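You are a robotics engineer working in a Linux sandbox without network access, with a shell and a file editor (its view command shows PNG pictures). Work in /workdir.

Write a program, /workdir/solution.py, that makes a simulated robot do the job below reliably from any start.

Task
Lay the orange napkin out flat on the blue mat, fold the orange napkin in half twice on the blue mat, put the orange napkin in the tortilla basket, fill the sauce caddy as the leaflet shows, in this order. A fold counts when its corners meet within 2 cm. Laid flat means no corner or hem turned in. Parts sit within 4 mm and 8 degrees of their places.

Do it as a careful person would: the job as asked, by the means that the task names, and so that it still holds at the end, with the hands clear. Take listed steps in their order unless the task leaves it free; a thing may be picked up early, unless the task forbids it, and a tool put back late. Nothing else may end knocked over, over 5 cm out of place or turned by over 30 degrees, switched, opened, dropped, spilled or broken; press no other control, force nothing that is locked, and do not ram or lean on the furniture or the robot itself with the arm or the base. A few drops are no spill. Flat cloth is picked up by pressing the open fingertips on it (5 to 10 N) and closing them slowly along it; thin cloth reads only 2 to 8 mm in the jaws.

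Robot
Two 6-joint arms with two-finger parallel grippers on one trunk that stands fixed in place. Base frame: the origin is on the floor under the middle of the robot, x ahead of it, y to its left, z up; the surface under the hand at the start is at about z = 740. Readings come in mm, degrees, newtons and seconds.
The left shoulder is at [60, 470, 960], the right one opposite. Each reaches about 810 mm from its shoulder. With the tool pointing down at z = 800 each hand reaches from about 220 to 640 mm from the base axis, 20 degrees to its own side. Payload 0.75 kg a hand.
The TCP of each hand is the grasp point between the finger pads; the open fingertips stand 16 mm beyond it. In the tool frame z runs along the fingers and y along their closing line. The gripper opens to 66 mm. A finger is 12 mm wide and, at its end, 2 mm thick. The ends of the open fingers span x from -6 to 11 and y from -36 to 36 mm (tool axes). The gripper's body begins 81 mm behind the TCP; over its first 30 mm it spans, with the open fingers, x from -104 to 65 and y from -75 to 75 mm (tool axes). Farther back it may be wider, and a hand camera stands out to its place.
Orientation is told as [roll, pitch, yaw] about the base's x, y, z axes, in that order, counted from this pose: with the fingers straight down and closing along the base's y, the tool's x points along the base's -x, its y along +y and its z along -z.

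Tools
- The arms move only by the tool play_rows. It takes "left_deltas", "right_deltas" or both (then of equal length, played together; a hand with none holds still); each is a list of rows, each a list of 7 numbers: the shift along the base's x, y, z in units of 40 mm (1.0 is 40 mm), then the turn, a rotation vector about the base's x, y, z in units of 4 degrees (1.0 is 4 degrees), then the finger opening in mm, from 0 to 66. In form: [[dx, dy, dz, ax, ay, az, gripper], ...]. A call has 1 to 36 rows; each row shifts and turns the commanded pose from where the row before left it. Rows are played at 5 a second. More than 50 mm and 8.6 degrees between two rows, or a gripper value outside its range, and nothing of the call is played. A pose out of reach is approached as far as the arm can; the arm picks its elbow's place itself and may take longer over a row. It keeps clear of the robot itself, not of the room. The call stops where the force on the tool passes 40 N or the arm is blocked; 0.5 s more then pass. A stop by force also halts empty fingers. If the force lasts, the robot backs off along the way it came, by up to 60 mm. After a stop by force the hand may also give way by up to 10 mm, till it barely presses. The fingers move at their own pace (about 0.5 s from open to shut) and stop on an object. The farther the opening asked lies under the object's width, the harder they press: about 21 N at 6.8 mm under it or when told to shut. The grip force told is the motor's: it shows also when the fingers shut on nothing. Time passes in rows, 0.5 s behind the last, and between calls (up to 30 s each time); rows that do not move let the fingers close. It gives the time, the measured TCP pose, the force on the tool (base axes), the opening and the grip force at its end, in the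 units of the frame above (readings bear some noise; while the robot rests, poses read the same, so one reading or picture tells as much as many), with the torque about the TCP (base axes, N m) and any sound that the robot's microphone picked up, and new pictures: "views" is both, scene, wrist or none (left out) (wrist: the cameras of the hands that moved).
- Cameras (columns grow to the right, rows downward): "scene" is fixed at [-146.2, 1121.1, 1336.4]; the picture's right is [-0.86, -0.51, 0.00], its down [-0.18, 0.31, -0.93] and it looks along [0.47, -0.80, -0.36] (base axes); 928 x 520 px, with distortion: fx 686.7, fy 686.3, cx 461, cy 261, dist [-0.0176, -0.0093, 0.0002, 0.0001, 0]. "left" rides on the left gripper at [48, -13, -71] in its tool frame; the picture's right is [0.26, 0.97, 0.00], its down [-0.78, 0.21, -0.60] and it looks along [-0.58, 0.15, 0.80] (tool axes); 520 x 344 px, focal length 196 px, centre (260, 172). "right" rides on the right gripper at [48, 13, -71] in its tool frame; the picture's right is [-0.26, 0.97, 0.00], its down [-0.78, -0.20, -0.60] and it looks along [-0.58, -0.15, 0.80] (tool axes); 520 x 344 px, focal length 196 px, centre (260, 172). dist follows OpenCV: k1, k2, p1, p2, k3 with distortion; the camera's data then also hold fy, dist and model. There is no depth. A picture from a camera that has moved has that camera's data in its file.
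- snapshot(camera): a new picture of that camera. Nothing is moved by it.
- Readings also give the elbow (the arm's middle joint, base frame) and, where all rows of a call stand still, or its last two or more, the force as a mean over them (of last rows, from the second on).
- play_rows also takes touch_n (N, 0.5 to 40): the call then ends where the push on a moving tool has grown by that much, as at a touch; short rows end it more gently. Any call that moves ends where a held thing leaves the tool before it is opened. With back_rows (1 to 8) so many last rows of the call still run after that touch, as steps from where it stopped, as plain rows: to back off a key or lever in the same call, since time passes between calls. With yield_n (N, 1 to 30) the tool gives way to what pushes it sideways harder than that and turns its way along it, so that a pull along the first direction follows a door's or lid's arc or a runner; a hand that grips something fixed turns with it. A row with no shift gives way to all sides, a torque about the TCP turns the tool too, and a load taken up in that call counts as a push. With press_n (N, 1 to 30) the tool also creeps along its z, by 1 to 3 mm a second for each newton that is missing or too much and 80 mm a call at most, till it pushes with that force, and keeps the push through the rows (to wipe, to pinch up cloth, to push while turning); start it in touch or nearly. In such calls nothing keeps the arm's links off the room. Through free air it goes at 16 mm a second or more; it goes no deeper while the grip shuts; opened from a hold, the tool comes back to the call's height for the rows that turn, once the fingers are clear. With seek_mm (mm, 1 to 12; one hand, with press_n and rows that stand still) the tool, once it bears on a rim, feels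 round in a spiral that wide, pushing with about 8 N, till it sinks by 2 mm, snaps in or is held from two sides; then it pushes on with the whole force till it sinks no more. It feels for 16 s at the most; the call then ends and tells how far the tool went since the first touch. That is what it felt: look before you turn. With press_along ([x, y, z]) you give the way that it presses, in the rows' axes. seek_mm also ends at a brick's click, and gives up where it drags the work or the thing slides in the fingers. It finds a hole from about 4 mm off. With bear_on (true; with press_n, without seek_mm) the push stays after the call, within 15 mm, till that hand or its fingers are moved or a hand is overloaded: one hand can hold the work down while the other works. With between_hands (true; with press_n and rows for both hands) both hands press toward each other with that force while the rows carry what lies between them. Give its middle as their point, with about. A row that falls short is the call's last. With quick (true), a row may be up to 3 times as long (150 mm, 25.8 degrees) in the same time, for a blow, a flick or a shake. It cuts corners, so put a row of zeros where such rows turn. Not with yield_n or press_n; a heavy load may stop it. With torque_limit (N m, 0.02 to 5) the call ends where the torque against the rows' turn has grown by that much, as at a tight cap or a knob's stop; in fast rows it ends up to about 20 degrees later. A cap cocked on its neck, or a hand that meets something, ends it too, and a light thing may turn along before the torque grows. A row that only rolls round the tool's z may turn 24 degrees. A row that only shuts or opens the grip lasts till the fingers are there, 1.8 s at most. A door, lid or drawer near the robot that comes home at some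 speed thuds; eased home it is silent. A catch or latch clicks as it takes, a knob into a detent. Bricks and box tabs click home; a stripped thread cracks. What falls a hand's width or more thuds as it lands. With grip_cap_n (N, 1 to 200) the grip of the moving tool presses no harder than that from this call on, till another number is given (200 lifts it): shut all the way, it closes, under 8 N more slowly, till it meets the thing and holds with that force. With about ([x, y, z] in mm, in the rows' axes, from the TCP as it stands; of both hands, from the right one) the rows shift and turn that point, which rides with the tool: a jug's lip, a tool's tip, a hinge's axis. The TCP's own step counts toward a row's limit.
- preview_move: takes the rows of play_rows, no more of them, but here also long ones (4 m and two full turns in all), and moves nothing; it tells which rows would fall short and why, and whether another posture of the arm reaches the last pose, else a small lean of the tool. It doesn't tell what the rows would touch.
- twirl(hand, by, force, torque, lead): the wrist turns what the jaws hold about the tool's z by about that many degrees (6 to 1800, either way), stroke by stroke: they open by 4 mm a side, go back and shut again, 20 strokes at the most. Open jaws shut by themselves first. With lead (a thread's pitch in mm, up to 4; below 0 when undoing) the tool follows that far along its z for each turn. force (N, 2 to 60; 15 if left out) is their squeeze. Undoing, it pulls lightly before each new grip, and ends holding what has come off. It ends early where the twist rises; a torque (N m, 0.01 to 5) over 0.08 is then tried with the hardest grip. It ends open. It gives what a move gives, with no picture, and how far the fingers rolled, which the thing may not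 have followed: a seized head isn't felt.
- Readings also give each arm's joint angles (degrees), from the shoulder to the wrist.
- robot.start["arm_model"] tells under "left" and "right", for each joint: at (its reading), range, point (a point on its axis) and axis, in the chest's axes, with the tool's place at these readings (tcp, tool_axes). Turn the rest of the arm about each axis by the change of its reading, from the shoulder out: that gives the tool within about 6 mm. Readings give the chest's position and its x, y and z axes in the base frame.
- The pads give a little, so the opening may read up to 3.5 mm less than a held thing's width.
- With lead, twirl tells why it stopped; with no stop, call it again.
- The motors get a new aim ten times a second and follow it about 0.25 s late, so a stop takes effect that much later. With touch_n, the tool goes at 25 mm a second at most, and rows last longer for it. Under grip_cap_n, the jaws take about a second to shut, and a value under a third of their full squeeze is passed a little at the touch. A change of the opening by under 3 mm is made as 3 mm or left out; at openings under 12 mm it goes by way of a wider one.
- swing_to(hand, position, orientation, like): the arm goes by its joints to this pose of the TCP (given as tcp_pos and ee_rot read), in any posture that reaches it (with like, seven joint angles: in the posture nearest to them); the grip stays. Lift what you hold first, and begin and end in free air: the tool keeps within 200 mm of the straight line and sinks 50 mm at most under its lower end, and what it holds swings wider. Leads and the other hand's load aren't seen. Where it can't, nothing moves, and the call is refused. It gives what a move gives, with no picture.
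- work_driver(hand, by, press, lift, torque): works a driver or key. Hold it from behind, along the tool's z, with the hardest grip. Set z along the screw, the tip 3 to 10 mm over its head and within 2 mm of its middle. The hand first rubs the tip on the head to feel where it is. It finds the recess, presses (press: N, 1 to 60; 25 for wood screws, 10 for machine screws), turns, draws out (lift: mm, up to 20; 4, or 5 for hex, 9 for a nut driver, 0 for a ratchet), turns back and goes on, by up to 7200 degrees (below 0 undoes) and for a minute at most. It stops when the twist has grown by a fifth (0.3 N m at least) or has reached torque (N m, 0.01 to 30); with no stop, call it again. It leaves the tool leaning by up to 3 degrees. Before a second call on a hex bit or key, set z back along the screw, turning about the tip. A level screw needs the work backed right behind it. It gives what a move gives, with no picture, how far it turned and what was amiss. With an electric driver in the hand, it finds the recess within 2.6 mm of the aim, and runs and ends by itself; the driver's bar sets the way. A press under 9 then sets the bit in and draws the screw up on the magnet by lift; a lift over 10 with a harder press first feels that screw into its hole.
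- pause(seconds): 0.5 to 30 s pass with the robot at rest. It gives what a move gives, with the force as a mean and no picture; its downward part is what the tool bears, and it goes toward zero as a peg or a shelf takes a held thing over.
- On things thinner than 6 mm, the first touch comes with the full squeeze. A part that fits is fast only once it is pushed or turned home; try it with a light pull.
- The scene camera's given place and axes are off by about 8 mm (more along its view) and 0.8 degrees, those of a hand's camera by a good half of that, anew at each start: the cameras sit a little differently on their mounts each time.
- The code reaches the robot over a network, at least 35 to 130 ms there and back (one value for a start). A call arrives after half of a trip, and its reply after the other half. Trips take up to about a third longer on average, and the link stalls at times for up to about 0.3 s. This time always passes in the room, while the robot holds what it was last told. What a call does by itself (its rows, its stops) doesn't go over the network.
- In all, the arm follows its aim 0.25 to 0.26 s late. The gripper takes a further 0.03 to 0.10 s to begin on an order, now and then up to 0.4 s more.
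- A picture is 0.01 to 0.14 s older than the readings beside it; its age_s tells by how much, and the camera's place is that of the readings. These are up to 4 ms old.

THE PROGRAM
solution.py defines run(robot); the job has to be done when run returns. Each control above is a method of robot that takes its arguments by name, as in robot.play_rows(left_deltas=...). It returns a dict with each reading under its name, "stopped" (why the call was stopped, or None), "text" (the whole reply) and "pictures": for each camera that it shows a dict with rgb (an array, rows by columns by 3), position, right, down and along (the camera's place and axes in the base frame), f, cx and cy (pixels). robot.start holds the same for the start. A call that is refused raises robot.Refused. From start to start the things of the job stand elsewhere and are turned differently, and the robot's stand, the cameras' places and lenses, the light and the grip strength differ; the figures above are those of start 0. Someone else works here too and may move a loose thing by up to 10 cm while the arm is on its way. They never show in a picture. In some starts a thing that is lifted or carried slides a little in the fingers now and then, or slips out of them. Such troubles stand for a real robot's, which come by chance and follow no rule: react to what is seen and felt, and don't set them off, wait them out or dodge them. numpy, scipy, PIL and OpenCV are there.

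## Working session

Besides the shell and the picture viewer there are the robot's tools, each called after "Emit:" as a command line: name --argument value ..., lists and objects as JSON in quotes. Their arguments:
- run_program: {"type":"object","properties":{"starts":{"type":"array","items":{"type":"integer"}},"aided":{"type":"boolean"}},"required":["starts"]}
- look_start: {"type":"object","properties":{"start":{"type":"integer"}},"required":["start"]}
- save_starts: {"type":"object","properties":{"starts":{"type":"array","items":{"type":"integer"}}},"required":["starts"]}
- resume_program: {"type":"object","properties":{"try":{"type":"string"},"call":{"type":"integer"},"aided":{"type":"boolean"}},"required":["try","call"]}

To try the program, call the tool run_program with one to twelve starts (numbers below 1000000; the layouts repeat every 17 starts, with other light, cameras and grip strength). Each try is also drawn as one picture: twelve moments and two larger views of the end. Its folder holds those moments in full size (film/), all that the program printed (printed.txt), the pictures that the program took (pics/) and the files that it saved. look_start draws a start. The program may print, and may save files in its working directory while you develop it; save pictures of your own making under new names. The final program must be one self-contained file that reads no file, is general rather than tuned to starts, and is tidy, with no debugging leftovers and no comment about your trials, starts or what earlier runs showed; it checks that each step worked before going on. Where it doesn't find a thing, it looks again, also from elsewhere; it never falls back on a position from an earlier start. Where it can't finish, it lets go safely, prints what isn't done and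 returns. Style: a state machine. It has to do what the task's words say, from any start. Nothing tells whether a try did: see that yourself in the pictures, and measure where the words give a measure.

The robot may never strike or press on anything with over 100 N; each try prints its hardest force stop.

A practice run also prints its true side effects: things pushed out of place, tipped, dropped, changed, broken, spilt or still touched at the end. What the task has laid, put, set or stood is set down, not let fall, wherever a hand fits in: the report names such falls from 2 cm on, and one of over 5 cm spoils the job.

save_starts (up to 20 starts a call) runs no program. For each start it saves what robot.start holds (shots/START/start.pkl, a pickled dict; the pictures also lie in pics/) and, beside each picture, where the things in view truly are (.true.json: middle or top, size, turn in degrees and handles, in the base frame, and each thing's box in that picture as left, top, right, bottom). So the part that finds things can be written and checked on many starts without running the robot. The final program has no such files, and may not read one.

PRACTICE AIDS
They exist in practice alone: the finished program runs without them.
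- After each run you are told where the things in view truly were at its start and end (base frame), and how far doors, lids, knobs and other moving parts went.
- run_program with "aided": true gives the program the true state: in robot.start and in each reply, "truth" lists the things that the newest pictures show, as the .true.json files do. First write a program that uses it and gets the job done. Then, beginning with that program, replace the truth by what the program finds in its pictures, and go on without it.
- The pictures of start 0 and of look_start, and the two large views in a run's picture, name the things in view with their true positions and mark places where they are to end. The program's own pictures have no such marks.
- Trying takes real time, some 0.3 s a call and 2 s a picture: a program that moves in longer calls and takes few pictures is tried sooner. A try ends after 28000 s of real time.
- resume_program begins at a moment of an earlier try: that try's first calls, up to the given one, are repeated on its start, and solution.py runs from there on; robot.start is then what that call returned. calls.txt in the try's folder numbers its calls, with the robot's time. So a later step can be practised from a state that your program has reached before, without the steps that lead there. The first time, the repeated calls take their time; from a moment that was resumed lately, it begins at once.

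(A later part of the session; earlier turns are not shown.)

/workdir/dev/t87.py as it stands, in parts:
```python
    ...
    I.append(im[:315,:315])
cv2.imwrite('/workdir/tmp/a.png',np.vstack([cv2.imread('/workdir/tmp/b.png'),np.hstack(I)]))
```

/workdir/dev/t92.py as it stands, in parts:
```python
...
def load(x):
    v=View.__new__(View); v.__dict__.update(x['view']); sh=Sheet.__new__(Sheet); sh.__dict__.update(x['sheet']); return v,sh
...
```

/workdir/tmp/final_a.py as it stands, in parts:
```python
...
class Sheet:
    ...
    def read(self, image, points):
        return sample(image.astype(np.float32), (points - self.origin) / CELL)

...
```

Emit:
run_program --starts '[129,130,131,132,133,134,135,136,137,138,139,140]' --aided false

```text
start 129: the program ran to its end; ended at 1822 s after 1044 calls; force stops 0; side effects: none; picture: runs/066_start129/film.png
truly, at the start (base frame, mm): orange napkin middle [626.0, 282.0, 756.0], its own corners [[609.0, 392.0, 742.0], [561.0, 264.0, 742.0], [653.0, 257.0, 768.0], [707.0, 330.0, 741.0]], 31% lying open; blue mat top [435.0, -25.0, 742.0], turned -90.0 degrees; tortilla basket top [374.0, 339.0, 745.0], turned -101.0 degrees; sauce caddy middle [555.0, -408.0, 770.0], turned 6.0 degrees; red sauce bottle middle [336.0, -434.0, 801.0], turned -9.0 degrees; green sauce bottle middle [418.0, -577.0, 801.0], turned -168.0 degrees; yellow sauce bottle middle [394.0, -421.0, 801.0], turned 99.0 degrees; salt shaker middle [277.0, -450.0, 774.0], turned 87.0 degrees; pepper shaker middle [315.0, -328.0, 774.0], turned -46.0 degrees; chili shaker middle [484.0, -298.0, 774.0], turned 98.0 degrees; tortilla basket middle [374.0, 339.0, 757.0], turned -101.0 degrees; sauce caddy leaflet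 middle [794.0, -191.0, 873.0], turned -88.0 degrees
truly, at the end (base frame, mm): orange napkin middle [380.0, 335.0, 752.0], its own corners [[310.0, 273.0, 754.0], [329.0, 267.0, 749.0], [311.0, 264.0, 746.0], [314.0, 267.0, 757.0]], 25% lying open; blue mat top [435.0, -25.0, 742.0], turned -90.0 degrees; tortilla basket top [374.0, 339.0, 745.0], turned -101.0 degrees; sauce caddy middle [555.0, -408.0, 770.0], turned 6.0 degrees; red sauce bottle middle [488.0, -389.0, 807.0], turned 42.0 degrees; green sauce bottle middle [554.0, -381.0, 807.0], turned 10.0 degrees; yellow sauce bottle middle [618.0, -374.0, 807.0], turned 52.0 degrees; salt shaker middle [494.0, -451.0, 780.0], turned -156.0 degrees; pepper shaker middle [559.0, -443.0, 780.0], turned 24.0 degrees; chili shaker middle [624.0, -434.0, 780.0], turned 111.0 degrees; tortilla basket middle [374.0, 339.0, 757.0], turned -101.0 degrees
Done: the napkin lies folded in the basket and the caddy is filled.

start 130: the program ran to its end; ended at 614 s after 399 calls; force stops 0; side effects: none; picture: runs/066_start130/film.png
truly, at the start (base frame, mm): orange napkin middle [651.0, 311.0, 755.0], its own corners [[594.0, 389.0, 755.0], [611.0, 269.0, 741.0], [699.0, 312.0, 763.0], [711.0, 398.0, 741.0]], 27% lying open; blue mat top [435.0, -25.0, 742.0], turned -90.0 degrees; tortilla basket top [374.0, 365.0, 745.0], turned -81.0 degrees; sauce caddy middle [595.0, -357.0, 770.0], turned -95.0 degrees; red sauce bottle middle [401.0, -395.0, 801.0], turned -176.0 degrees; green sauce bottle middle [366.0, -308.0, 801.0], turned -139.0 degrees; yellow sauce bottle middle [256.0, -374.0, 801.0], turned -155.0 degrees; salt shaker middle [277.0, -299.0, 774.0], turned 17.0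 degrees; pepper shaker middle [335.0, -379.0, 774.0], turned -110.0 degrees; chili shaker middle [433.0, -541.0, 774.0], turned -46.0 degrees; tortilla basket middle [374.0, 365.0, 757.0], turned -81.0 degrees
truly, at the end (base frame, mm): orange napkin middle [366.0, 362.0, 750.0], its own corners [[314.0, 277.0, 750.0], [312.0, 276.0, 749.0], [311.0, 279.0, 746.0], [314.0, 285.0, 752.0]], 24% lying open; blue mat top [435.0, -25.0, 742.0], turned -90.0 degrees; tortilla basket top [374.0, 365.0, 745.0], turned -81.0 degrees; sauce caddy middle [595.0, -357.0, 770.0], turned -96.0 degrees; red sauce bottle middle [629.0, -295.0, 807.0], turned -172.0 degrees; green sauce bottle middle [624.0, -359.0, 807.0], turned 148.0 degrees; yellow sauce bottle middle [614.0, -426.0, 807.0], turned -79.0 degrees; salt shaker middle [567.0, -289.0, 780.0], turned 46.0 degrees; pepper shaker middle [560.0, -354.0, 780.0], turned -96.0 degrees; chili shaker middle [554.0, -421.0, 780.0], turned -5.0 degrees; tortilla basket middle [374.0, 365.0, 757.0], turned -81.0 degrees
Done: the napkin lies folded in the basket and the caddy is filled.

start 131: the program ran to its end; ended at 849 s after 512 calls; force stops 0; side effects: none; picture: runs/066_start131/film.png
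truly, at the start (base frame, mm): orange napkin middle [648.0, 243.0, 757.0], its own corners [[565.0, 309.0, 742.0], [608.0, 185.0, 742.0], [637.0, 211.0, 775.0], [667.0, 330.0, 741.0]], 29% lying open; blue mat top [435.0, -75.0, 742.0], turned -90.0 degrees; tortilla basket top [369.0, 320.0, 745.0], turned -89.0 degrees; sauce caddy middle [554.0, -383.0, 770.0], turned -92.0 degrees; red sauce bottle middle [349.0, -354.0, 801.0], turned -96.0 degrees; green sauce bottle middle [413.0, -381.0, 801.0], turned -107.0 degrees; yellow sauce bottle middle [279.0, -361.0, 801.0], turned 68.0 degrees; salt shaker middle [412.0, -527.0, 774.0], turned 87.0 degrees; pepper shaker middle [313.0, -468.0, 774.0], turned -8.0 degrees; chili shaker middle [286.0, -298.0, 774.0], turned -164.0 degrees; tortilla basket middle [369.0, 320.0, 757.0], turned -89.0 degrees; sauce caddy leaflet middle [763.0, -178.0, 873.0], turned -93.0 degrees
truly, at the end (base frame, mm): orange napkin middle [361.0, 329.0, 751.0], its own corners [[291.0, 259.0, 753.0], [305.0, 264.0, 757.0], [296.0, 255.0, 753.0], [297.0, 267.0, 757.0]], 24% lying open; blue mat top [435.0, -75.0, 742.0], turned -90.0 degrees; tortilla basket top [369.0, 320.0, 745.0], turned -89.0 degrees; sauce caddy middle [554.0, -383.0, 770.0], turned -92.0 degrees; red sauce bottle middle [583.0, -318.0, 807.0], turned -54.0 degrees; green sauce bottle middle [582.0, -385.0, 807.0], turned -48.0 degrees; yellow sauce bottle middle [580.0, -449.0, 807.0], turned -5.0 degrees; salt shaker middle [523.0, -316.0, 780.0], turned 117.0 degrees; pepper shaker middle [520.0, -383.0, 780.0], turned -73.0 degrees; chili shaker middle [517.0, -448.0, 780.0], turned -135.0 degrees; tortilla basket middle [369.0, 320.0, 757.0],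 turned -89.0 degrees
Done: the napkin lies folded in the basket and the caddy is filled.

start 132: the program ran to its end; ended at 3082 s after 1818 calls; force stops 0; side effects: none; picture: runs/066_start132/film.png
truly, at the start (base frame, mm): orange napkin middle [631.0, 324.0, 757.0], its own corners [[590.0, 429.0, 741.0], [584.0, 293.0, 741.0], [693.0, 325.0, 758.0], [682.0, 424.0, 741.0]], 31% lying open; blue mat top [435.0, -25.0, 742.0], turned -90.0 degrees; tortilla basket top [373.0, 314.0, 745.0], turned -86.0 degrees; sauce caddy middle [564.0, -359.0, 770.0], turned -5.0 degrees; red sauce bottle middle [361.0, -541.0, 801.0], turned -160.0 degrees; green sauce bottle middle [345.0, -349.0, 801.0], turned 97.0 degrees; yellow sauce bottle middle [272.0, -303.0, 801.0], turned 92.0 degrees; salt shaker middle [433.0, -493.0, 774.0], turned 40.0 degrees; pepper shaker middle [279.0, -420.0, 774.0], turned 88.0 degrees; chili shaker middle [411.0, -324.0, 774.0], turned 88.0 degrees; tortilla basket middle [373.0, 314.0, 757.0], turned -86.0 degrees
truly, at the end (base frame, mm): orange napkin middle [433.0, 7.0, 744.0], its own corners [[560.0, -154.0, 748.0], [278.0, -110.0, 743.0], [330.0, 157.0, 749.0], [591.0, 132.0, 751.0]], 97% lying open; blue mat top [435.0, -25.0, 742.0], turned -90.0 degrees; tortilla basket top [373.0, 314.0, 745.0], turned -86.0 degrees; sauce caddy middle [564.0, -359.0, 770.0], turned -5.0 degrees; red sauce bottle middle [361.0, -541.0, 801.0], turned -160.0 degrees; green sauce bottle middle [345.0, -349.0, 801.0], turned 97.0 degrees; yellow sauce bottle middle [272.0, -303.0, 801.0], turned 92.0 degrees; salt shaker middle [433.0, -493.0, 774.0], turned 40.0 degrees; pepper shaker middle [279.0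, -420.0, 774.0], turned 88.0 degrees; chili shaker middle [411.0, -324.0, 774.0], turned 88.0 degrees; tortilla basket middle [373.0, 314.0, 757.0], turned -86.0 degrees
Stopped: too many tries at 'spread'. Not done: lay the napkin out flat; fold the napkin in half twice; put the napkin in the basket; fill the sauce caddy.

start 133: the program ran to its end; ended at 3994 s after 2311 calls; force stops 1, the hardest at 40 N; side effects: none; picture: runs/066_start133/film.png
truly, at the start (base frame, mm): orange napkin middle [622.0, 322.0, 756.0], its own corners [[569.0, 413.0, 745.0], [580.0, 281.0, 742.0], [669.0, 308.0, 773.0], [667.0, 412.0, 741.0]], 31% lying open; blue mat top [435.0, -25.0, 742.0], turned -90.0 degrees; tortilla basket top [397.0, 309.0, 745.0], turned -87.0 degrees; sauce caddy middle [605.0, -408.0, 770.0], turned -80.0 degrees; red sauce bottle middle [401.0, -324.0, 801.0], turned 94.0 degrees; green sauce bottle middle [449.0, -409.0, 801.0], turned -45.0 degrees; yellow sauce bottle middle [478.0, -518.0, 801.0], turned 147.0 degrees; salt shaker middle [392.0, -569.0, 774.0], turned 9.0 degrees; pepper shaker middle [386.0, -476.0, 774.0], turned -60.0 degrees; chili shaker middle [346.0, -308.0, 774.0], turned -84.0 degrees; tortilla basket middle [397.0, 309.0, 757.0], turned -87.0 degrees; sauce caddy leaflet middle [802.0, -230.0, 873.0], turned -90.0 degrees
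truly, at the end (base frame, mm): orange napkin middle [393.0, 302.0, 751.0], its own corners [[323.0, 228.0, 759.0], [338.0, 235.0, 758.0], [332.0, 228.0, 746.0], [339.0, 250.0, 753.0]], 25% lying open; blue mat top [435.0, -25.0, 742.0], turned -90.0 degrees; tortilla basket top [397.0, 309.0, 745.0], turned -87.0 degrees; sauce caddy middle [605.0, -408.0, 770.0], turned -80.0 degrees; red sauce bottle middle [620.0, -339.0, 807.0], turned 93.0 degrees; green sauce bottle middle [633.0, -404.0, 807.0], turned 21.0 degrees; yellow sauce bottle middle [644.0, -468.0, 807.0], turned 145.0 degrees; salt shaker middle [558.0, -349.0, 780.0], turned 41.0 degrees; pepper shaker middle [571.0, -415.0, 780.0], turned 3.0 degrees; chili shaker middle [584.0, -478.0, 780.0], turned -123.0 degrees; tortilla basket middle [397.0, 309.0, 757.0], turned -87.0 degrees
Done: the napkin lies folded in the basket and the caddy is filled.

start 134: the program ran to its end; ended at 1636 s after 938 calls; force stops 0; side effects: none; picture: runs/066_start134/film.png
truly, at the start (base frame, mm): orange napkin middle [643.0, 284.0, 755.0], its own corners [[594.0, 369.0, 754.0], [592.0, 254.0, 742.0], [688.0, 274.0, 764.0], [708.0, 354.0, 741.0]], 29% lying open; blue mat top [435.0, -25.0, 742.0], turned -90.0 degrees; tortilla basket top [338.0, 355.0, 745.0], turned -91.0 degrees; sauce caddy middle [597.0, -484.0, 770.0], turned 72.0 degrees; red sauce bottle middle [370.0, -333.0, 801.0], turned 55.0 degrees; green sauce bottle middle [542.0, -324.0, 801.0], turned -66.0 degrees; yellow sauce bottle middle [385.0, -418.0, 801.0], turned 54.0 degrees; salt shaker middle [459.0, -296.0, 774.0], turned 16.0 degrees; pepper shaker middle [313.0, -534.0, 774.0], turned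 -6.0 degrees; chili shaker middle [273.0, -296.0, 774.0], turned 11.0 degrees; tortilla basket middle [338.0, 355.0, 757.0], turned -91.0 degrees
truly, at the end (base frame, mm): orange napkin middle [341.0, 355.0, 751.0], its own corners [[297.0, 264.0, 754.0], [295.0, 275.0, 746.0], [289.0, 277.0, 750.0], [290.0, 276.0, 756.0]], 25% lying open; blue mat top [435.0, -25.0, 742.0], turned -90.0 degrees; tortilla basket top [338.0, 355.0, 745.0], turned -91.0 degrees; sauce caddy middle [597.0, -484.0, 770.0], turned 72.0 degrees; red sauce bottle middle [552.0, -539.0, 807.0], turned -9.0 degrees; green sauce bottle middle [573.0, -475.0, 807.0], turned -105.0 degrees; yellow sauce bottle middle [592.0, -414.0, 807.0], turned 66.0 degrees; salt shaker middle [450.0, -248.0, 759.0], turned 11.0 degrees; pepper shaker middle [313.0, -534.0, 774.0], turned -6.0 degrees; chili shaker middle [273.0, -296.0, 774.0], turned 11.0 degrees; tortilla basket middle [338.0, 355.0, 757.0], turned -91.0 degrees
Stopped: too many tries at 'take stock'. Not done: fill the sauce caddy.
Not in the caddy: salt shaker, pepper shaker, chili shaker.

start 135: the program ran to its end; ended at 933 s after 529 calls; force stops 0; side effects: none; picture: runs/066_start135/film.png
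truly, at the start (base frame, mm): orange napkin middle [619.0, 338.0, 756.0], its own corners [[592.0, 433.0, 741.0], [580.0, 301.0, 741.0], [664.0, 345.0, 763.0], [656.0, 404.0, 741.0]], 25% lying open; blue mat top [435.0, -25.0, 742.0], turned -90.0 degrees; tortilla basket top [372.0, 365.0, 745.0], turned -82.0 degrees; sauce caddy middle [593.0, -385.0, 770.0], turned -102.0 degrees; red sauce bottle middle [462.0, -302.0, 801.0], turned 83.0 degrees; green sauce bottle middle [453.0, -372.0, 801.0], turned 111.0 degrees; yellow sauce bottle middle [379.0, -442.0, 801.0], turned 165.0 degrees; salt shaker middle [319.0, -360.0, 774.0], turned -98.0 degrees; pepper shaker middle [262.0, -271.0, 774.0], turned -14.0 degrees; chili shaker middle [264.0, -520.0, 774.0], turned -13.0 degrees; tortilla basket middle [372.0, 365.0, 757.0], turned -82.0 degrees
truly, at the end (base frame, mm): orange napkin middle [370.0, 373.0, 750.0], its own corners [[322.0, 285.0, 752.0], [326.0, 289.0, 759.0], [320.0, 290.0, 761.0], [329.0, 292.0, 761.0]], 24% lying open; blue mat top [435.0, -25.0, 742.0], turned -90.0 degrees; tortilla basket top [372.0, 365.0, 745.0], turned -82.0 degrees; sauce caddy middle [593.0, -385.0, 770.0], turned -102.0 degrees; red sauce bottle middle [634.0, -327.0, 807.0], turned 131.0 degrees; green sauce bottle middle [619.0, -391.0, 807.0], turned 161.0 degrees; yellow sauce bottle middle [606.0, -456.0, 807.0], turned -127.0 degrees; salt shaker middle [572.0, -314.0, 780.0], turned -160.0 degrees; pepper shaker middle [558.0, -377.0, 780.0], turned 7.0 degrees; chili shaker middle [544.0, -441.0, 780.0], turned 100.0 degrees; tortilla basket middle [372.0, 365.0, 757.0], turned -82.0 degrees
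Done: the napkin lies folded in the basket and the caddy is filled.

start 136: the program ran to its end; ended at 1664 s after 982 calls; force stops 0; side effects: none; picture: runs/066_start136/film.png
truly, at the start (base frame, mm): orange napkin middle [616.0, 375.0, 756.0], its own corners [[530.0, 439.0, 758.0], [594.0, 327.0, 742.0], [627.0, 339.0, 783.0], [661.0, 456.0, 741.0]], 29% lying open; blue mat top [435.0, -25.0, 742.0], turned -90.0 degrees; tortilla basket top [364.0, 324.0, 745.0], turned -99.0 degrees; sauce caddy middle [503.0, -440.0, 770.0], turned -93.0 degrees; red sauce bottle middle [370.0, -510.0, 801.0], turned -91.0 degrees; green sauce bottle middle [376.0, -275.0, 801.0], turned -39.0 degrees; yellow sauce bottle middle [331.0, -442.0, 801.0], turned -48.0 degrees; salt shaker middle [441.0, -279.0, 774.0], turned 178.0 degrees; pepper shaker middle [265.0, -353.0, 774.0], turned -121.0 degrees; chili shaker middle [279.0, -272.0, 774.0], turned -51.0 degrees; tortilla basket middle [364.0, 324.0, 757.0], turned -99.0 degrees; sauce caddy leaflet middle [753.0, -126.0, 873.0], turned -99.0 degrees
truly, at the end (base frame, mm): orange napkin middle [369.0, 326.0, 750.0], its own corners [[300.0, 273.0, 754.0], [291.0, 264.0, 750.0], [291.0, 261.0, 751.0], [306.0, 253.0, 754.0]], 26% lying open; blue mat top [435.0, -25.0, 742.0], turned -90.0 degrees; tortilla basket top [364.0, 324.0, 745.0], turned -99.0 degrees; sauce caddy middle [503.0, -440.0, 770.0], turned -93.0 degrees; red sauce bottle middle [534.0, -376.0, 807.0], turned -81.0 degrees; green sauce bottle middle [531.0, -442.0, 807.0], turned -10.0 degrees; yellow sauce bottle middle [527.0, -506.0, 807.0], turned 30.0 degrees; salt shaker middle [471.0, -373.0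, 780.0], turned 166.0 degrees; pepper shaker middle [469.0, -439.0, 780.0], turned -65.0 degrees; chili shaker middle [464.0, -505.0, 780.0], turned -105.0 degrees; tortilla basket middle [364.0, 324.0, 757.0], turned -99.0 degrees
Done: the napkin lies folded in the basket and the caddy is filled.

start 137: the program ran to its end; ended at 2519 s after 1391 calls; force stops 0; side effects: none; picture: runs/066_start137/film.png
truly, at the start (base frame, mm): orange napkin middle [632.0, 350.0, 757.0], its own corners [[578.0, 420.0, 750.0], [616.0, 300.0, 742.0], [625.0, 305.0, 773.0], [661.0, 452.0, 741.0]], 29% lying open; blue mat top [435.0, -25.0, 742.0], turned -90.0 degrees; tortilla basket top [371.0, 336.0, 745.0], turned -105.0 degrees; sauce caddy middle [524.0, -326.0, 770.0], turned 4.0 degrees; red sauce bottle middle [431.0, -456.0, 801.0], turned -97.0 degrees; green sauce bottle middle [525.0, -538.0, 801.0], turned -116.0 degrees; yellow sauce bottle middle [304.0, -421.0, 801.0], turned -2.0 degrees; salt shaker middle [319.0, -536.0, 774.0], turned -150.0 degrees; pepper shaker middle [358.0, -344.0, 774.0], turned -111.0 degrees; chili shaker middle [305.0, -280.0, 774.0], turned 34.0 degrees; tortilla basket middle [371.0, 336.0, 757.0], turned -105.0 degrees; sauce caddy leaflet middle [766.0, -216.0, 873.0], turned -89.0 degrees
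truly, at the end (base frame, mm): orange napkin middle [369.0, 335.0, 750.0], its own corners [[304.0, 266.0, 749.0], [304.0, 273.0, 754.0], [299.0, 271.0, 746.0], [300.0, 271.0, 750.0]], 25% lying open; blue mat top [435.0, -25.0, 742.0], turned -90.0 degrees; tortilla basket top [371.0, 336.0, 745.0], turned -105.0 degrees; sauce caddy middle [524.0, -326.0, 770.0], turned 4.0 degrees; red sauce bottle middle [457.0, -304.0, 807.0], turned -12.0 degrees; green sauce bottle middle [522.0, -298.0, 807.0], turned -43.0 degrees; yellow sauce bottle middle [588.0, -295.0, 807.0], turned 37.0 degrees; salt shaker middle [462.0, -366.0, 780.0], turned -25.0 degrees; pepper shaker middle [525.0, -362.0, 780.0], turned -48.0 degrees; chili shaker middle [593.0, -358.0, 780.0], turned 144.0 degrees; tortilla basket middle [371.0, 336.0, 757.0], turned -105.0 degrees
Done: the napkin lies folded in the basket and the caddy is filled.

start 138: the program ran to its end; ended at 2475 s after 1365 calls; force stops 0; side effects: none; picture: runs/066_start138/film.png
truly, at the start (base frame, mm): orange napkin middle [658.0, 301.0, 759.0], its own corners [[594.0, 377.0, 741.0], [626.0, 243.0, 742.0], [650.0, 278.0, 783.0], [682.0, 394.0, 741.0]], 28% lying open; blue mat top [435.0, -25.0, 742.0], turned -90.0 degrees; tortilla basket top [391.0, 338.0, 745.0], turned -95.0 degrees; sauce caddy middle [577.0, -348.0, 770.0], turned 163.0 degrees; red sauce bottle middle [299.0, -459.0, 801.0], turned -44.0 degrees; green sauce bottle middle [379.0, -415.0, 801.0], turned 96.0 degrees; yellow sauce bottle middle [410.0, -481.0, 801.0], turned 113.0 degrees; salt shaker middle [354.0, -280.0, 774.0], turned 141.0 degrees; pepper shaker middle [391.0, -574.0, 774.0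], turned -77.0 degrees; chili shaker middle [345.0, -347.0, 774.0], turned -110.0 degrees; tortilla basket middle [391.0, 338.0, 757.0], turned -95.0 degrees
truly, at the end (base frame, mm): orange napkin middle [389.0, 322.0, 749.0], its own corners [[316.0, 259.0, 760.0], [327.0, 251.0, 755.0], [323.0, 248.0, 757.0], [324.0, 255.0, 746.0]], 26% lying open; blue mat top [435.0, -25.0, 742.0], turned -90.0 degrees; tortilla basket top [391.0, 338.0, 745.0], turned -95.0 degrees; sauce caddy middle [577.0, -348.0, 770.0], turned 163.0 degrees; red sauce bottle middle [633.0, -394.0, 807.0], turned -38.0 degrees; green sauce bottle middle [569.0, -373.0, 807.0], turned -159.0 degrees; yellow sauce bottle middle [507.0, -355.0, 807.0], turned 114.0 degrees; salt shaker middle [649.0, -334.0, 780.0], turned -7.0 degrees; pepper shaker middle [587.0, -314.0, 780.0], turned -123.0 degrees; chili shaker middle [523.0, -295.0, 780.0], turned 112.0 degrees; tortilla basket middle [391.0, 338.0, 757.0], turned -95.0 degrees
Done: the napkin lies folded in the basket and the caddy is filled.

start 139: the program ran to its end; ended at 1260 s after 738 calls; force stops 0; side effects: none; picture: runs/066_start139/film.png
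truly, at the start (base frame, mm): orange napkin middle [608.0, 341.0, 755.0], its own corners [[545.0, 407.0, 753.0], [573.0, 300.0, 742.0], [632.0, 326.0, 776.0], [664.0, 443.0, 741.0]], 30% lying open; blue mat top [435.0, -25.0, 742.0], turned -90.0 degrees; tortilla basket top [381.0, 372.0, 745.0], turned -80.0 degrees; sauce caddy middle [553.0, -352.0, 770.0], turned 159.0 degrees; red sauce bottle middle [340.0, -475.0, 801.0], turned 148.0 degrees; green sauce bottle middle [444.0, -530.0, 801.0], turned -116.0 degrees; yellow sauce bottle middle [399.0, -369.0, 801.0], turned -98.0 degrees; salt shaker middle [322.0, -407.0, 774.0], turned -176.0 degrees; pepper shaker middle [357.0, -552.0, 774.0], turned -170.0 degrees; chili shaker middle [324.0, -325.0, 774.0], turned -133.0 degrees; tortilla basket middle [381.0, 372.0, 757.0], turned -80.0 degrees
truly, at the end (base frame, mm): orange napkin middle [375.0, 363.0, 750.0], its own corners [[320.0, 284.0, 751.0], [321.0, 295.0, 753.0], [321.0, 280.0, 747.0], [323.0, 280.0, 748.0]], 25% lying open; blue mat top [435.0, -25.0, 742.0], turned -90.0 degrees; tortilla basket top [381.0, 372.0, 745.0], turned -80.0 degrees; sauce caddy middle [553.0, -352.0, 770.0], turned 159.0 degrees; red sauce bottle middle [603.0, -402.0, 807.0], turned -99.0 degrees; green sauce bottle middle [544.0, -376.0, 807.0], turned -104.0 degrees; yellow sauce bottle middle [482.0, -352.0, 807.0], turned -11.0 degrees; salt shaker middle [628.0, -343.0, 780.0], turned 168.0 degrees; pepper shaker middle [567.0, -319.0, 780.0], turned 158.0 degrees; chili shaker middle [504.0, -296.0, 780.0], turned 68.0 degrees; tortilla basket middle [381.0, 372.0, 757.0], turned -80.0 degrees
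Done: the napkin lies folded in the basket and the caddy is filled.

start 140: the program ran to its end; ended at 2709 s after 1465 calls; force stops 0; side effects: none; picture: runs/066_start140/film.png
truly, at the start (base frame, mm): orange napkin middle [628.0, 335.0, 756.0], its own corners [[582.0, 427.0, 751.0], [574.0, 306.0, 741.0], [659.0, 315.0, 768.0], [690.0, 407.0, 741.0]], 29% lying open; blue mat top [435.0, -25.0, 742.0], turned -90.0 degrees; tortilla basket top [395.0, 329.0, 745.0], turned -85.0 degrees; sauce caddy middle [588.0, -372.0, 770.0], turned 93.0 degrees; red sauce bottle middle [245.0, -315.0, 801.0], turned -98.0 degrees; green sauce bottle middle [287.0, -498.0, 801.0], turned 110.0 degrees; yellow sauce bottle middle [373.0, -406.0, 801.0], turned -167.0 degrees; salt shaker middle [387.0, -318.0, 774.0], turned 5.0 degrees; pepper shaker middle [408.0, -506.0, 774.0], turned 126.0 degrees; chili shaker middle [289.0, -431.0, 774.0], turned 150.0 degrees; tortilla basket middle [395.0, 329.0, 757.0], turned -85.0 degrees; sauce caddy leaflet middle [789.0, -250.0, 873.0], turned -86.0 degrees
truly, at the end (base frame, mm): orange napkin middle [423.0, -28.0, 744.0], its own corners [[282.0, 100.0, 762.0], [299.0, -160.0, 750.0], [563.0, -171.0, 755.0], [570.0, 116.0, 745.0]], 96% lying open; blue mat top [435.0, -25.0, 742.0], turned -90.0 degrees; tortilla basket top [396.0, 329.0, 745.0], turned -85.0 degrees; sauce caddy middle [588.0, -372.0, 770.0], turned 93.0 degrees; red sauce bottle middle [245.0, -315.0, 801.0], turned -98.0 degrees; green sauce bottle middle [287.0, -498.0, 801.0], turned 110.0 degrees; yellow sauce bottle middle [373.0, -406.0, 801.0], turned -167.0 degrees; salt shaker middle [387.0, -318.0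, 774.0], turned 5.0 degrees; pepper shaker middle [408.0, -506.0, 774.0], turned 126.0 degrees; chili shaker middle [289.0, -431.0, 774.0], turned 150.0 degrees; tortilla basket middle [396.0, 329.0, 757.0], turned -85.0 degrees
Stopped: too many tries at 'spread'. Not done: lay the napkin out flat; fold the napkin in half twice; put the napkin in the basket; fill the sauce caddy.
```

```bash
cd /workdir && cp solution.py tmp/final_066.py && ls runs/066_start132 && ls runs/066_start132/pics | wc -l && ls runs/066_start132/pics | sed -n '1,6p;200,204p' && sed -n '1,4p;100,104p' runs/066_start132/calls.txt | cut -c1-260 && cat runs/066_start132/pics/$(ls runs/066_start132/pics | grep json | sed -n 50p)
```

```text
calls.txt
film
film.png
pics
printed.txt
solution.py
868
000_left.json
000_left.png
000_right.json
000_right.png
000_scene.json
000_scene.png
1316_right.png
1319_left.json
1319_left.png
1320_right.json
1320_right.png
1 2.4 s play_rows
2 2.4 s snapshot
3 2.5 s snapshot
4 4.9 s play_rows
100 171.2 s play_rows
101 171.2 s snapshot
102 171.3 s snapshot
103 172.9 s play_rows
104 174.4 s play_rows
{"position": [444.2, -210.9, 830.9], "right": [-0.9758, 0.2184, -0.0111], "down": [0.1695, 0.7873, 0.5928], "along": [0.1381, 0.5765, -0.8053], "f": 196.1, "cx": 260.0, "cy": 172.0, "age_s": 0.04}
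```

View /workdir/runs/066_start134/film.png

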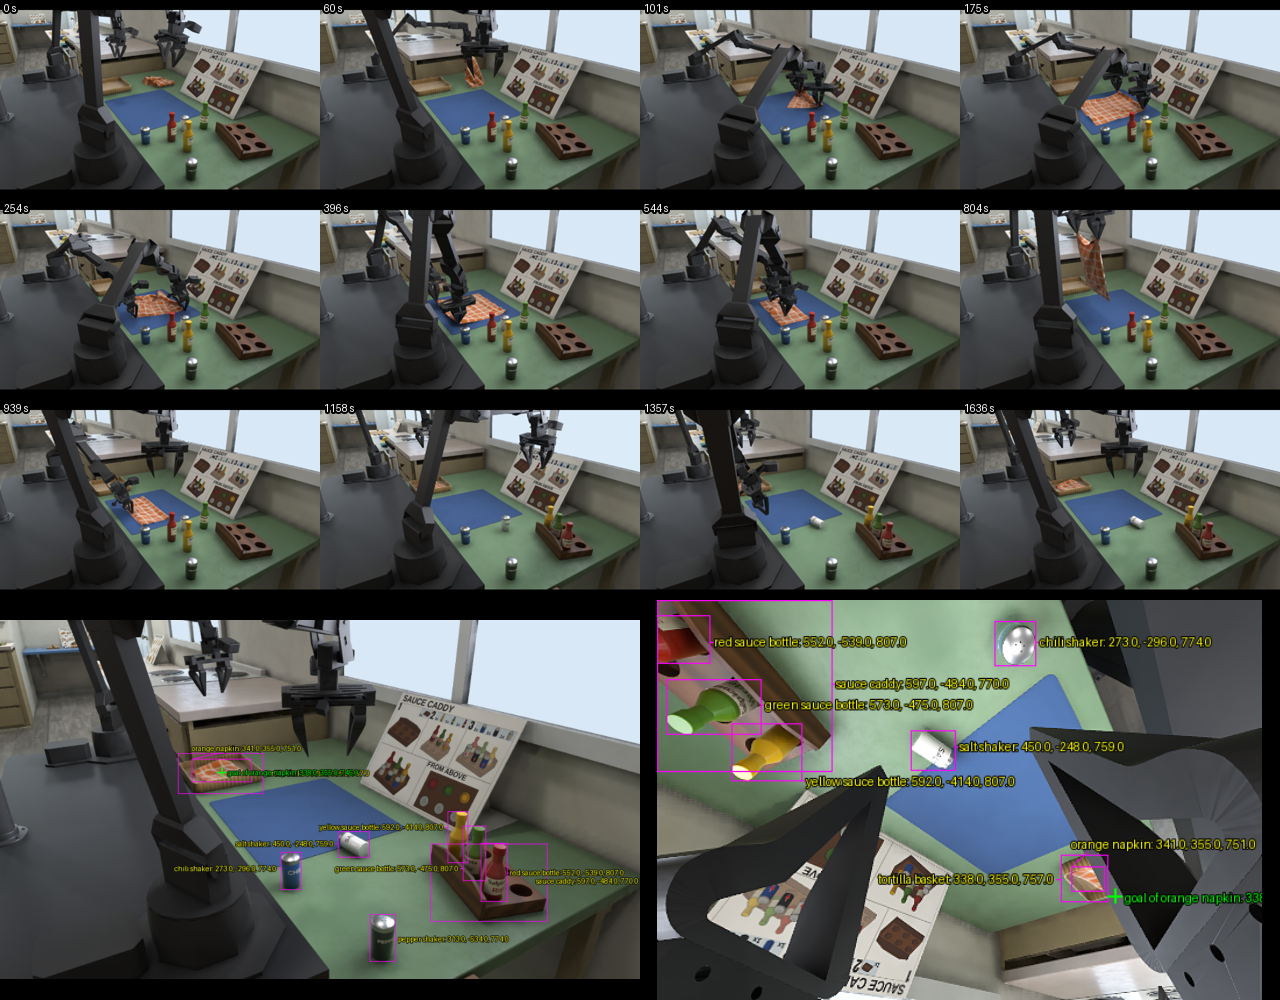

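```bash
cd /workdir && cat > dev/u1.py <<'E'
import glob,json,sys,re,cv2,numpy as np
def pics(s):
    d=f'/workdir/runs/066_start{s}'; T={int(l.split()[0]):float(l.split()[1]) for l in open(d+'/calls.txt') if l[0].isdigit()}; P=[]
    for f in glob.glob(d+'/pics/*.json'):
        n,c=re.search(r'(\d+)_(\w+)\.json',f).groups()
        if c!='scene': P.append((int(n),c,f[:-4]+'png',json.load(open(f)),T.get(int(n),0)))
    return sorted(P,key=lambda p:p[:2])
def top(p,c,half,res,z=744):
    j=p[3]; X,Y=np.meshgrid(np.arange(c[0]+half,c[0]-half,-res),np.arange(c[1]+half,c[1]-half,-res),indexing='ij')
    L=(np.stack([X,Y,np.full_like(X,z)],-1)-j['position'])@np.array([j['right'],j['down'],j['along']]).T
    px=(L[...,:2]/L[...,2:]*j['f']+[j['cx'],j['cy']]).astype(np.float32); return cv2.remap(cv2.imread(p[2]),px[...,0],px[...,1],1)
if __name__=='__main__':
    R=[]
    for s in sys.argv[1:]:
        P=pics(s); I=[]; ns=np.array([p[0] for p in P]); print(s,len(P),ns[0],ns[-1],[(a,b) for a,b in zip(ns,ns[1:]) if b-a>40])
        for p in P:
            x,y,z=p[3]['position']
            if p[1]=='left' and p[0]>25 and z>1040:
                im=top(p,(430,-10) if z>1095 else (x,y),200.,4.); cv2.putText(im,f'{s[1:]}:{p[4]:.0f}',(0,9),0,0.35,(255,255,255),1); I.append(im[:100,:100])
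        I+=[np.zeros((100,100,3),np.uint8)]*(-len(I)%19); R+=[np.hstack(I[i:i+19]) for i in range(0,len(I),19)]
    cv2.imwrite('/workdir/tmp/a.png',np.vstack(R))
E
python3 dev/u1.py 132 140 133 137 138
```

```text
132 433 0 1886 []
140 319 0 1524 []
133 530 0 2390 []
137 311 0 1461 []
138 308 0 1435 []
```

View /workdir/tmp/a.png

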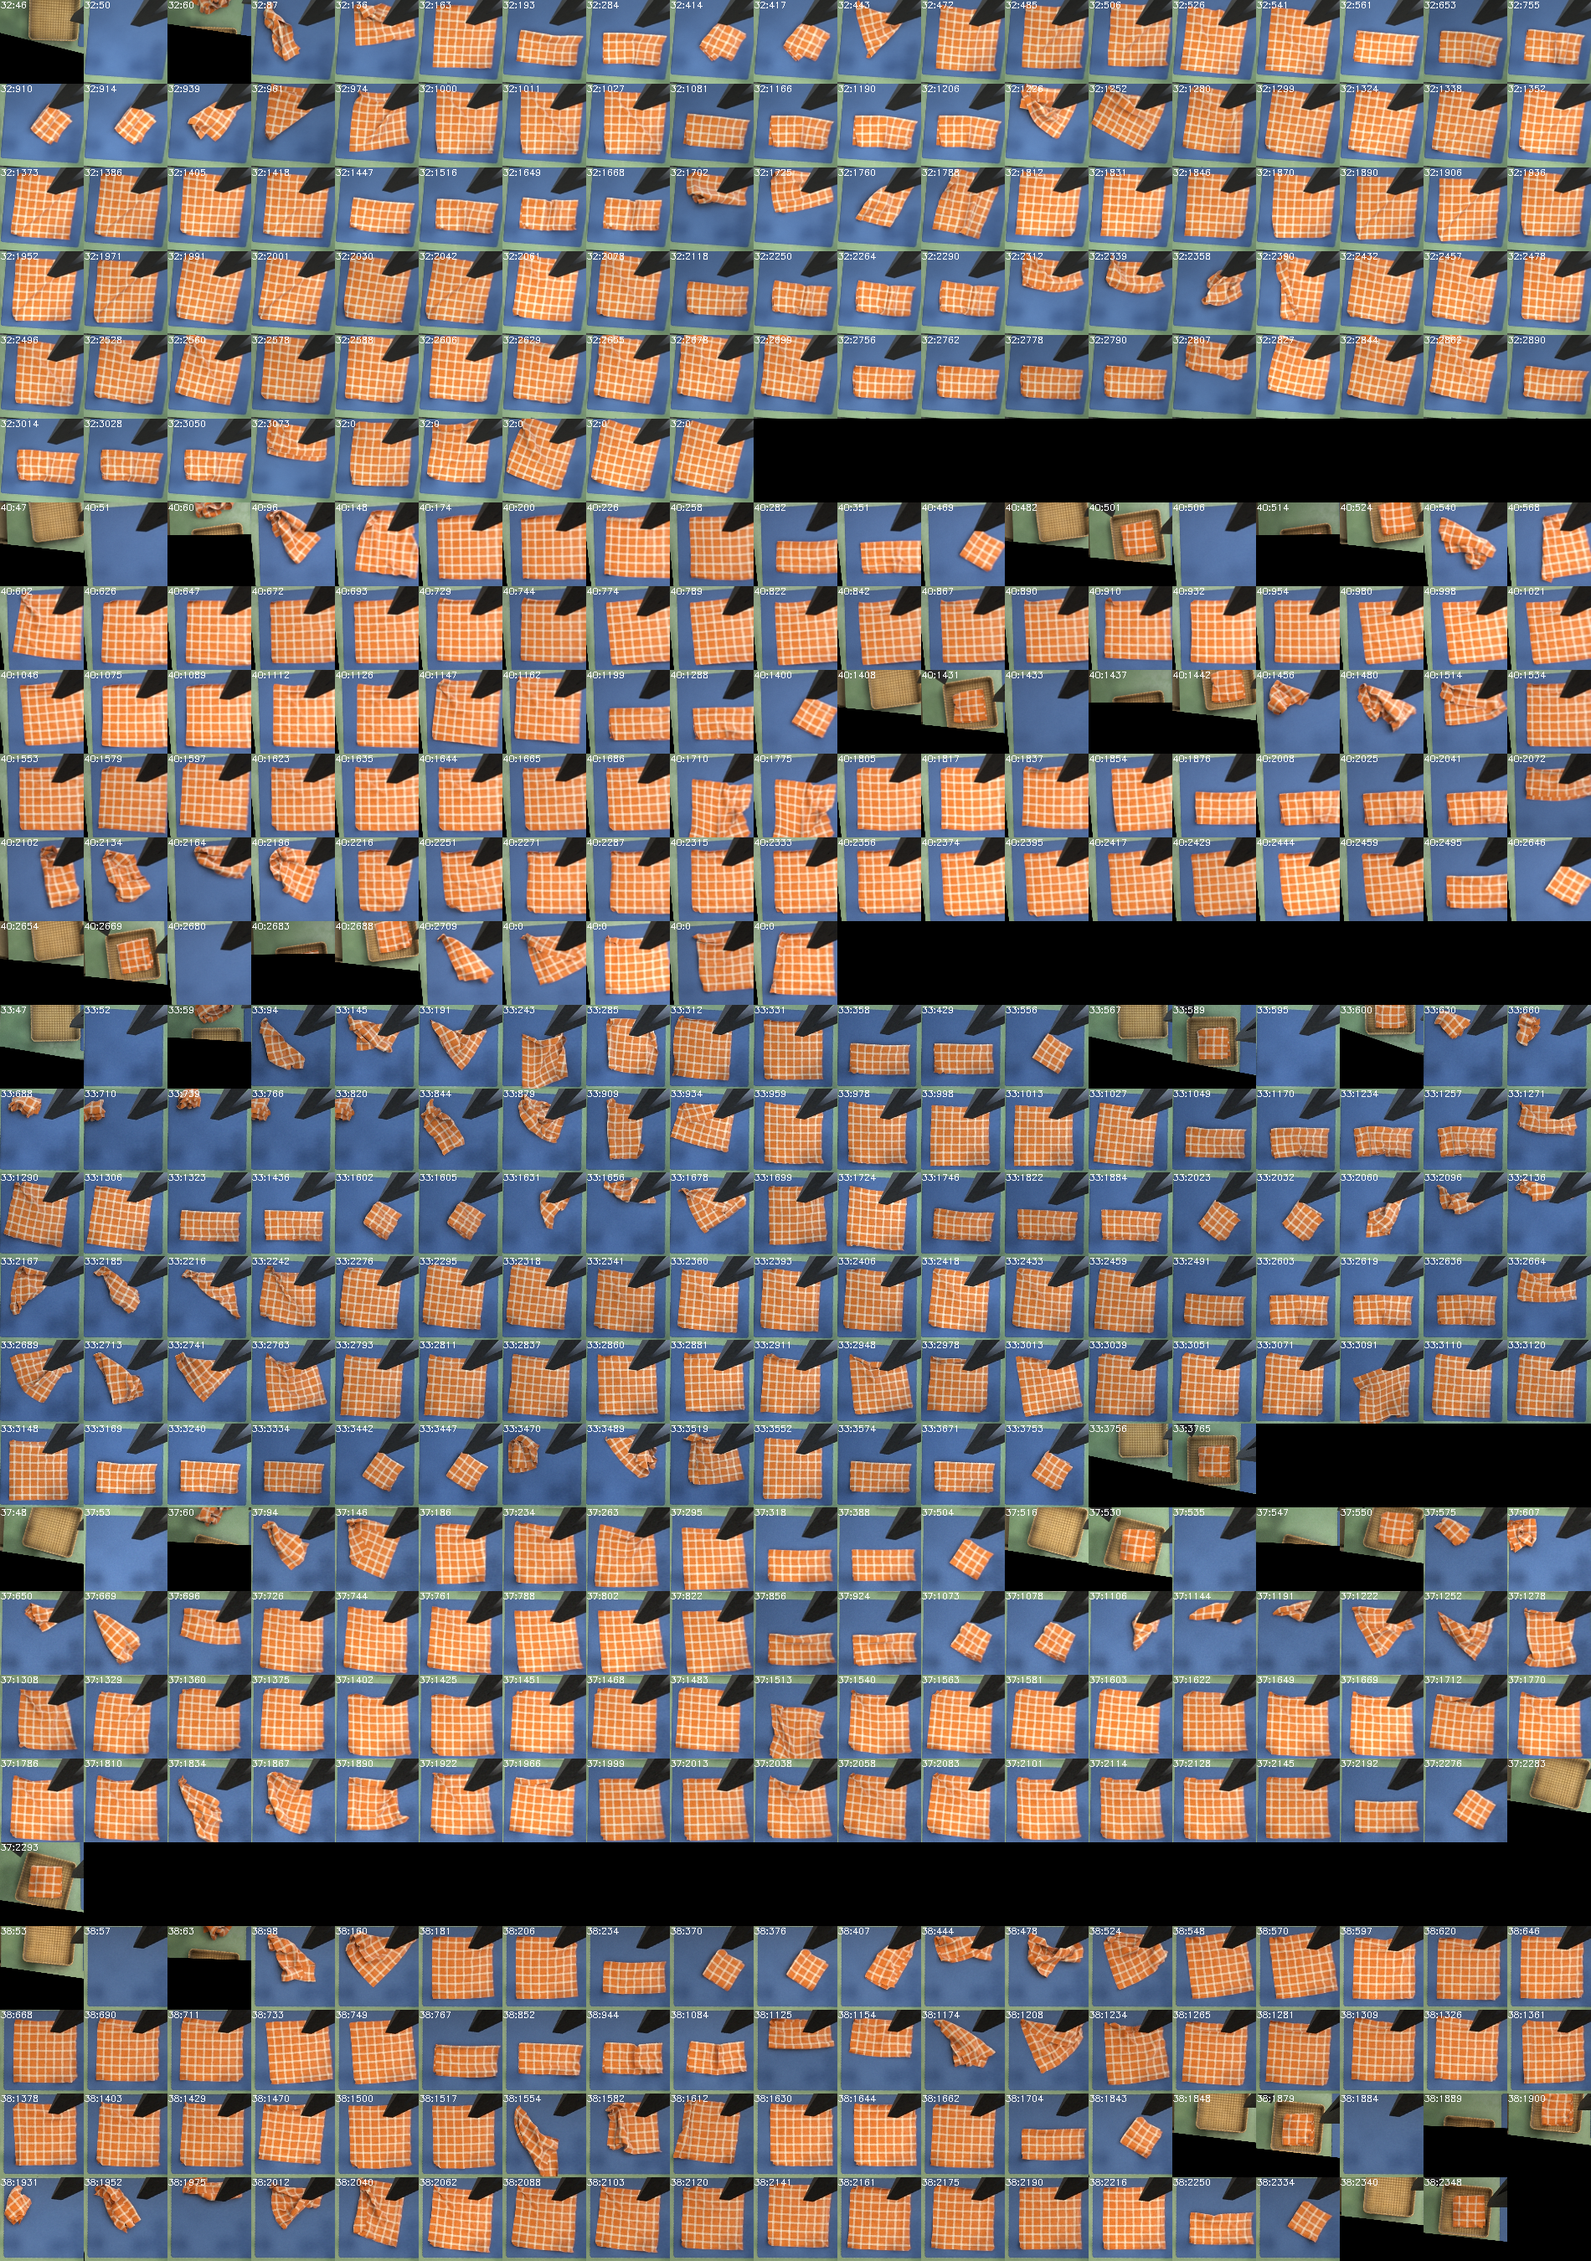

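```bash
cd /workdir && grep -h "^== took\|^== mid2\|^== neat" runs/05[78]_start*/dev.txt runs/061_start*/dev.txt | sed 's/ off=.*//; s/ inset.*//; s/== //' | awk '/took/{printf "\n"} {printf "%s ",$0}' | sort | cut -c1-100 | sed 's/strips=//g' ; cat > dev/u2.py <<'E'
exec(open('/workdir/dev/u1.py').read().split("if __name__")[0])
for s in (132,140,137,130):
    P=pics(s); k=[i for i,p in enumerate(P) if p[4]>{132:190,140:280,137:315,130:150}[s]][0]
    print(s,' '.join(f"{p[0]}{p[1][0]}{p[3]['position'][2]-742:.0f}" for p in P[k:k+48]))
I=[]
for s in range(129,141):
    P=pics(s)
    for a,p in zip(P,P[1:]):
        x,y,z=p[3]['position']
        if p[1]=='left' and a[1]=='left' and p[0]>100 and 1040<z<1095 and y>250 and p[3]['along'][2]<-0.75 and a[3]['position'][2]>1040 and p[0]-a[0]>6:
            im=top(p,(x-35,y),130.,1.,753); cv2.putText(im,f'{s}:{p[4]:.0f}',(0,12),0,0.5,(255,255,255),1); I.append(im[:260,:260])
I+=[np.zeros((260,260,3),np.uint8)]*(-len(I)%7); cv2.imwrite('/workdir/tmp/a.png',np.vstack([np.hstack(I[i:i+7]) for i in range(0,len(I),7)]))
P=[p for p in pics(134) if p[4]>1130 or p[4]==0 and p[0]>100]; print(len(P),' '.join(f"{p[0]}:{p[3]['position'][2]-742:.0f}" for p in P))
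I=[]
for p in [p for p in P if p[3]['position'][2]<1060][:30]:
    im=cv2.resize(cv2.imread(p[2]),(312,206)); cv2.putText(im,f'{p[0]}',(0,12),0,0.5,(255,255,255),1); I.append(im)
I+=[np.zeros_like(I[0])]*(-len(I)%6); cv2.imwrite('/workdir/tmp/b.png',np.vstack([np.hstack(I[i:i+6]) for i in range(0,len(I),6)]))
E
python3 dev/u2.py
```

```text
took w=0.0 
took w=0.0 
took w=0.0 
took w=0.0 
took w=0.0 
took w=0.0 
took w=0.0 
took w=0.0 
took w=0.0 
took w=0.0 
took w=0.0 
took w=0.0 
took w=1.5 mid2 bare=100.0 w=1.5 
took w=1.7 
took w=1.7 
took w=1.8 
took w=1.9 mid2 bare=100.0 w=1.9 neat [5.5,5.0]  
took w=1.9 mid2 bare=100.0 w=1.9 neat [6.5,9.5]  neat [5.5,10.0]  
took w=1.9 mid2 bare=83.3 w=1.9 
took w=2.0 
took w=2.0 
took w=2.1 mid2 bare=100.0 w=2.1 neat [2.5,9.0]  neat [0.5,12.0]  
took w=2.2 mid2 bare=100.0 w=2.2 neat [18.5,12.0]  
took w=2.2 mid2 bare=100.0 w=2.2 neat [9.0,5.5]  
took w=2.3 mid2 bare=100.0 w=2.3 
took w=2.3 mid2 bare=100.0 w=2.3 
took w=2.4 mid2 bare=100.0 w=2.4 
took w=2.4 mid2 bare=100.0 w=2.4 
took w=2.4 mid2 bare=100.0 w=2.4 neat [2.5,4.0]  neat [3.5,10.0]  
took w=2.4 mid2 bare=100.0 w=2.4 neat [4.0,4.5]  neat [3.5,10.5]  
took w=2.5 mid2 bare=100.0 w=2.5 neat [3.0,5.0]  neat [4.5,10.5]  
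took w=2.5 mid2 bare=100.0 w=2.5 neat [4.0,6.0]  neat [4.5,12.5]  
took w=2.5 mid2 bare=100.0 w=2.5 neat [4.5,4.5]  neat [6.5,4.5]  
took w=2.6 mid2 bare=100.0 w=2.6 neat [2.0,1.5]  neat [0.0,12.0]  
took w=2.6 mid2 bare=100.0 w=2.6 neat [2.5,5.0]  neat [0.0,-2.0]  
took w=2.6 mid2 bare=100.0 w=2.6 neat [5.5,7.5]  neat [3.0,13.0]  
took w=2.8 mid2 bare=100.0 w=2.8 neat [4.5,3.5]  neat [3.5,4.5]  
took w=2.8 mid2 bare=100.0 w=2.8 neat [4.5,5.0]  
took w=2.8 mid2 bare=100.0 w=2.8 neat [7.5,4.5]  neat [11.5,12.0]  
took w=2.8 mid2 bare=100.0 w=2.8 neat [9.5,4.5]  neat [10.0,5.5]  
took w=2.9 mid2 bare=100.0 w=2.9 neat [3.0,5.0]  neat [33.5,12.5]  
took w=3.0 mid2 bare=100.0 w=3.0 
took w=3.1 mid2 bare=100.0 w=3.1 
took w=3.1 mid2 bare=100.0 w=3.1 neat [5.0,3.0]  neat [6.5,6.5]  
took w=3.4 mid2 bare=100.0 w=3.4 
took w=3.4 mid2 bare=100.0 w=3.4 neat [-0.5,6.0]  neat [0.5,12.0]  
took w=3.4 mid2 bare=100.0 w=3.4 neat [2.0,4.0]  neat [-2.0,13.0]  
took w=3.4 mid2 bare=100.0 w=3.4 neat [9.0,2.0]  neat [5.5,0.0]  
took w=3.5 mid2 bare=100.0 w=3.2 neat [5.5,5.0]  neat [4.0,9.0]  
took w=3.8 mid2 bare=100.0 w=3.8 
132 119l373 120r376 123l105 124r107 134l96 135r103 144l97 145r103 147l72 150l58 156l58 161l103 162r107 170l94 171r103 180l96 181r105 183r104 192l374 193r374 197l102 198r107 206l96 207r104 210l72 215l58 219l58 223l58 229l105 230r107 239l99 240r103 242r101 248r88 255l90 260l375 261r374 263l374 264r376 280l374 281r373 296l375 297r374 307l374 308r372 317l374 318r374 333l372
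140 156l374 157r378 160l112 161r106 170l104 171r103 174l76 177l62 182l115 183r107 192l106 193r103 195r103 203l374 204r378 207l111 208r107 217l105 218r102 220l76 223l62 229l115 230r106 238l107 239r102 242r103 249r87 254r88 261l90 265l374 266r378 269l325 278l336 280l374 281r376 283l319 285l326 296l374 297r375 311l374 312r377 328l374 329r378 344l374 345r376 354l372 355r372 370l374
137 175l379 176r373 179l110 180r108 189l103 190r101 192l76 195l60 201l114 202r108 210l104 211r102 214r101 226l374 227r376 230l110 231r106 239l105 240r102 243l74 246l60 251l113 252r107 261l105 262r101 264r102 270r87 275r87 280l90 284l379 285r376 288l333 296l342 299l376 300r373 302l319 304l332 315l377 316r374 329l377 330r374 346l379 347r377 360l375 361r372 376l379 377r376 392l379
130 93l376 94r375 104l89 118l374 119r369 121l101 122r100 125l89 126r87 134l375 135r376 138l110 139r105 148l103 149r103 158l101 159r100 161l75 167l62 172l112 173r105 181l103 182r104 184r102 193r89 198r89 204l85 209l380 210r372 212l331 224l338 227r373 229r413 231r407 234r402 236r397 238r227 241r121 243r218 246r164 258r241 260r202 264r102 266r260 268r144 289r215 291r223 294r117
135 642:160 653:236 655:212 658:108 660:265 662:153 681:222 683:203 686:101 688:258 690:142 700:217 702:208 704:213 706:210 708:176 711:128 717:356 719:396 721:390 723:394 725:379 727:210 729:210 731:210 733:178 736:127 741:381 743:418 745:420 747:416 749:407 751:210 754:210 756:211 758:178 761:372 763:408 765:410 767:406 769:395 771:211 773:212 775:212 777:178 783:356 785:395 787:391 789:392 791:382 794:209 796:212 798:211 800:178 806:380 808:418 810:420 812:418 814:405 816:211 818:210 820:211 822:178 825:370 827:410 829:408 831:408 833:396 836:210 838:210 840:212 842:176 848:354 850:394 852:392 854:392 856:379 858:212 860:211 862:211 864:177 870:386 872:416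 874:420 876:416 878:407 881:213 883:210 885:211 887:175 893:372 895:410 897:406 899:408 901:395 903:211 905:210 907:211 909:177 915:355 917:396 919:390 921:393 923:381 926:210 928:213 930:209 932:178 938:379 940:423 942:419 944:416 946:405 948:210 950:212 952:210 954:177 960:371 962:411 964:408 966:407 968:396 970:208 973:210 975:214 977:176 980:359 982:391 984:394 986:393 988:380 990:209 992:211 994:211 996:176
```

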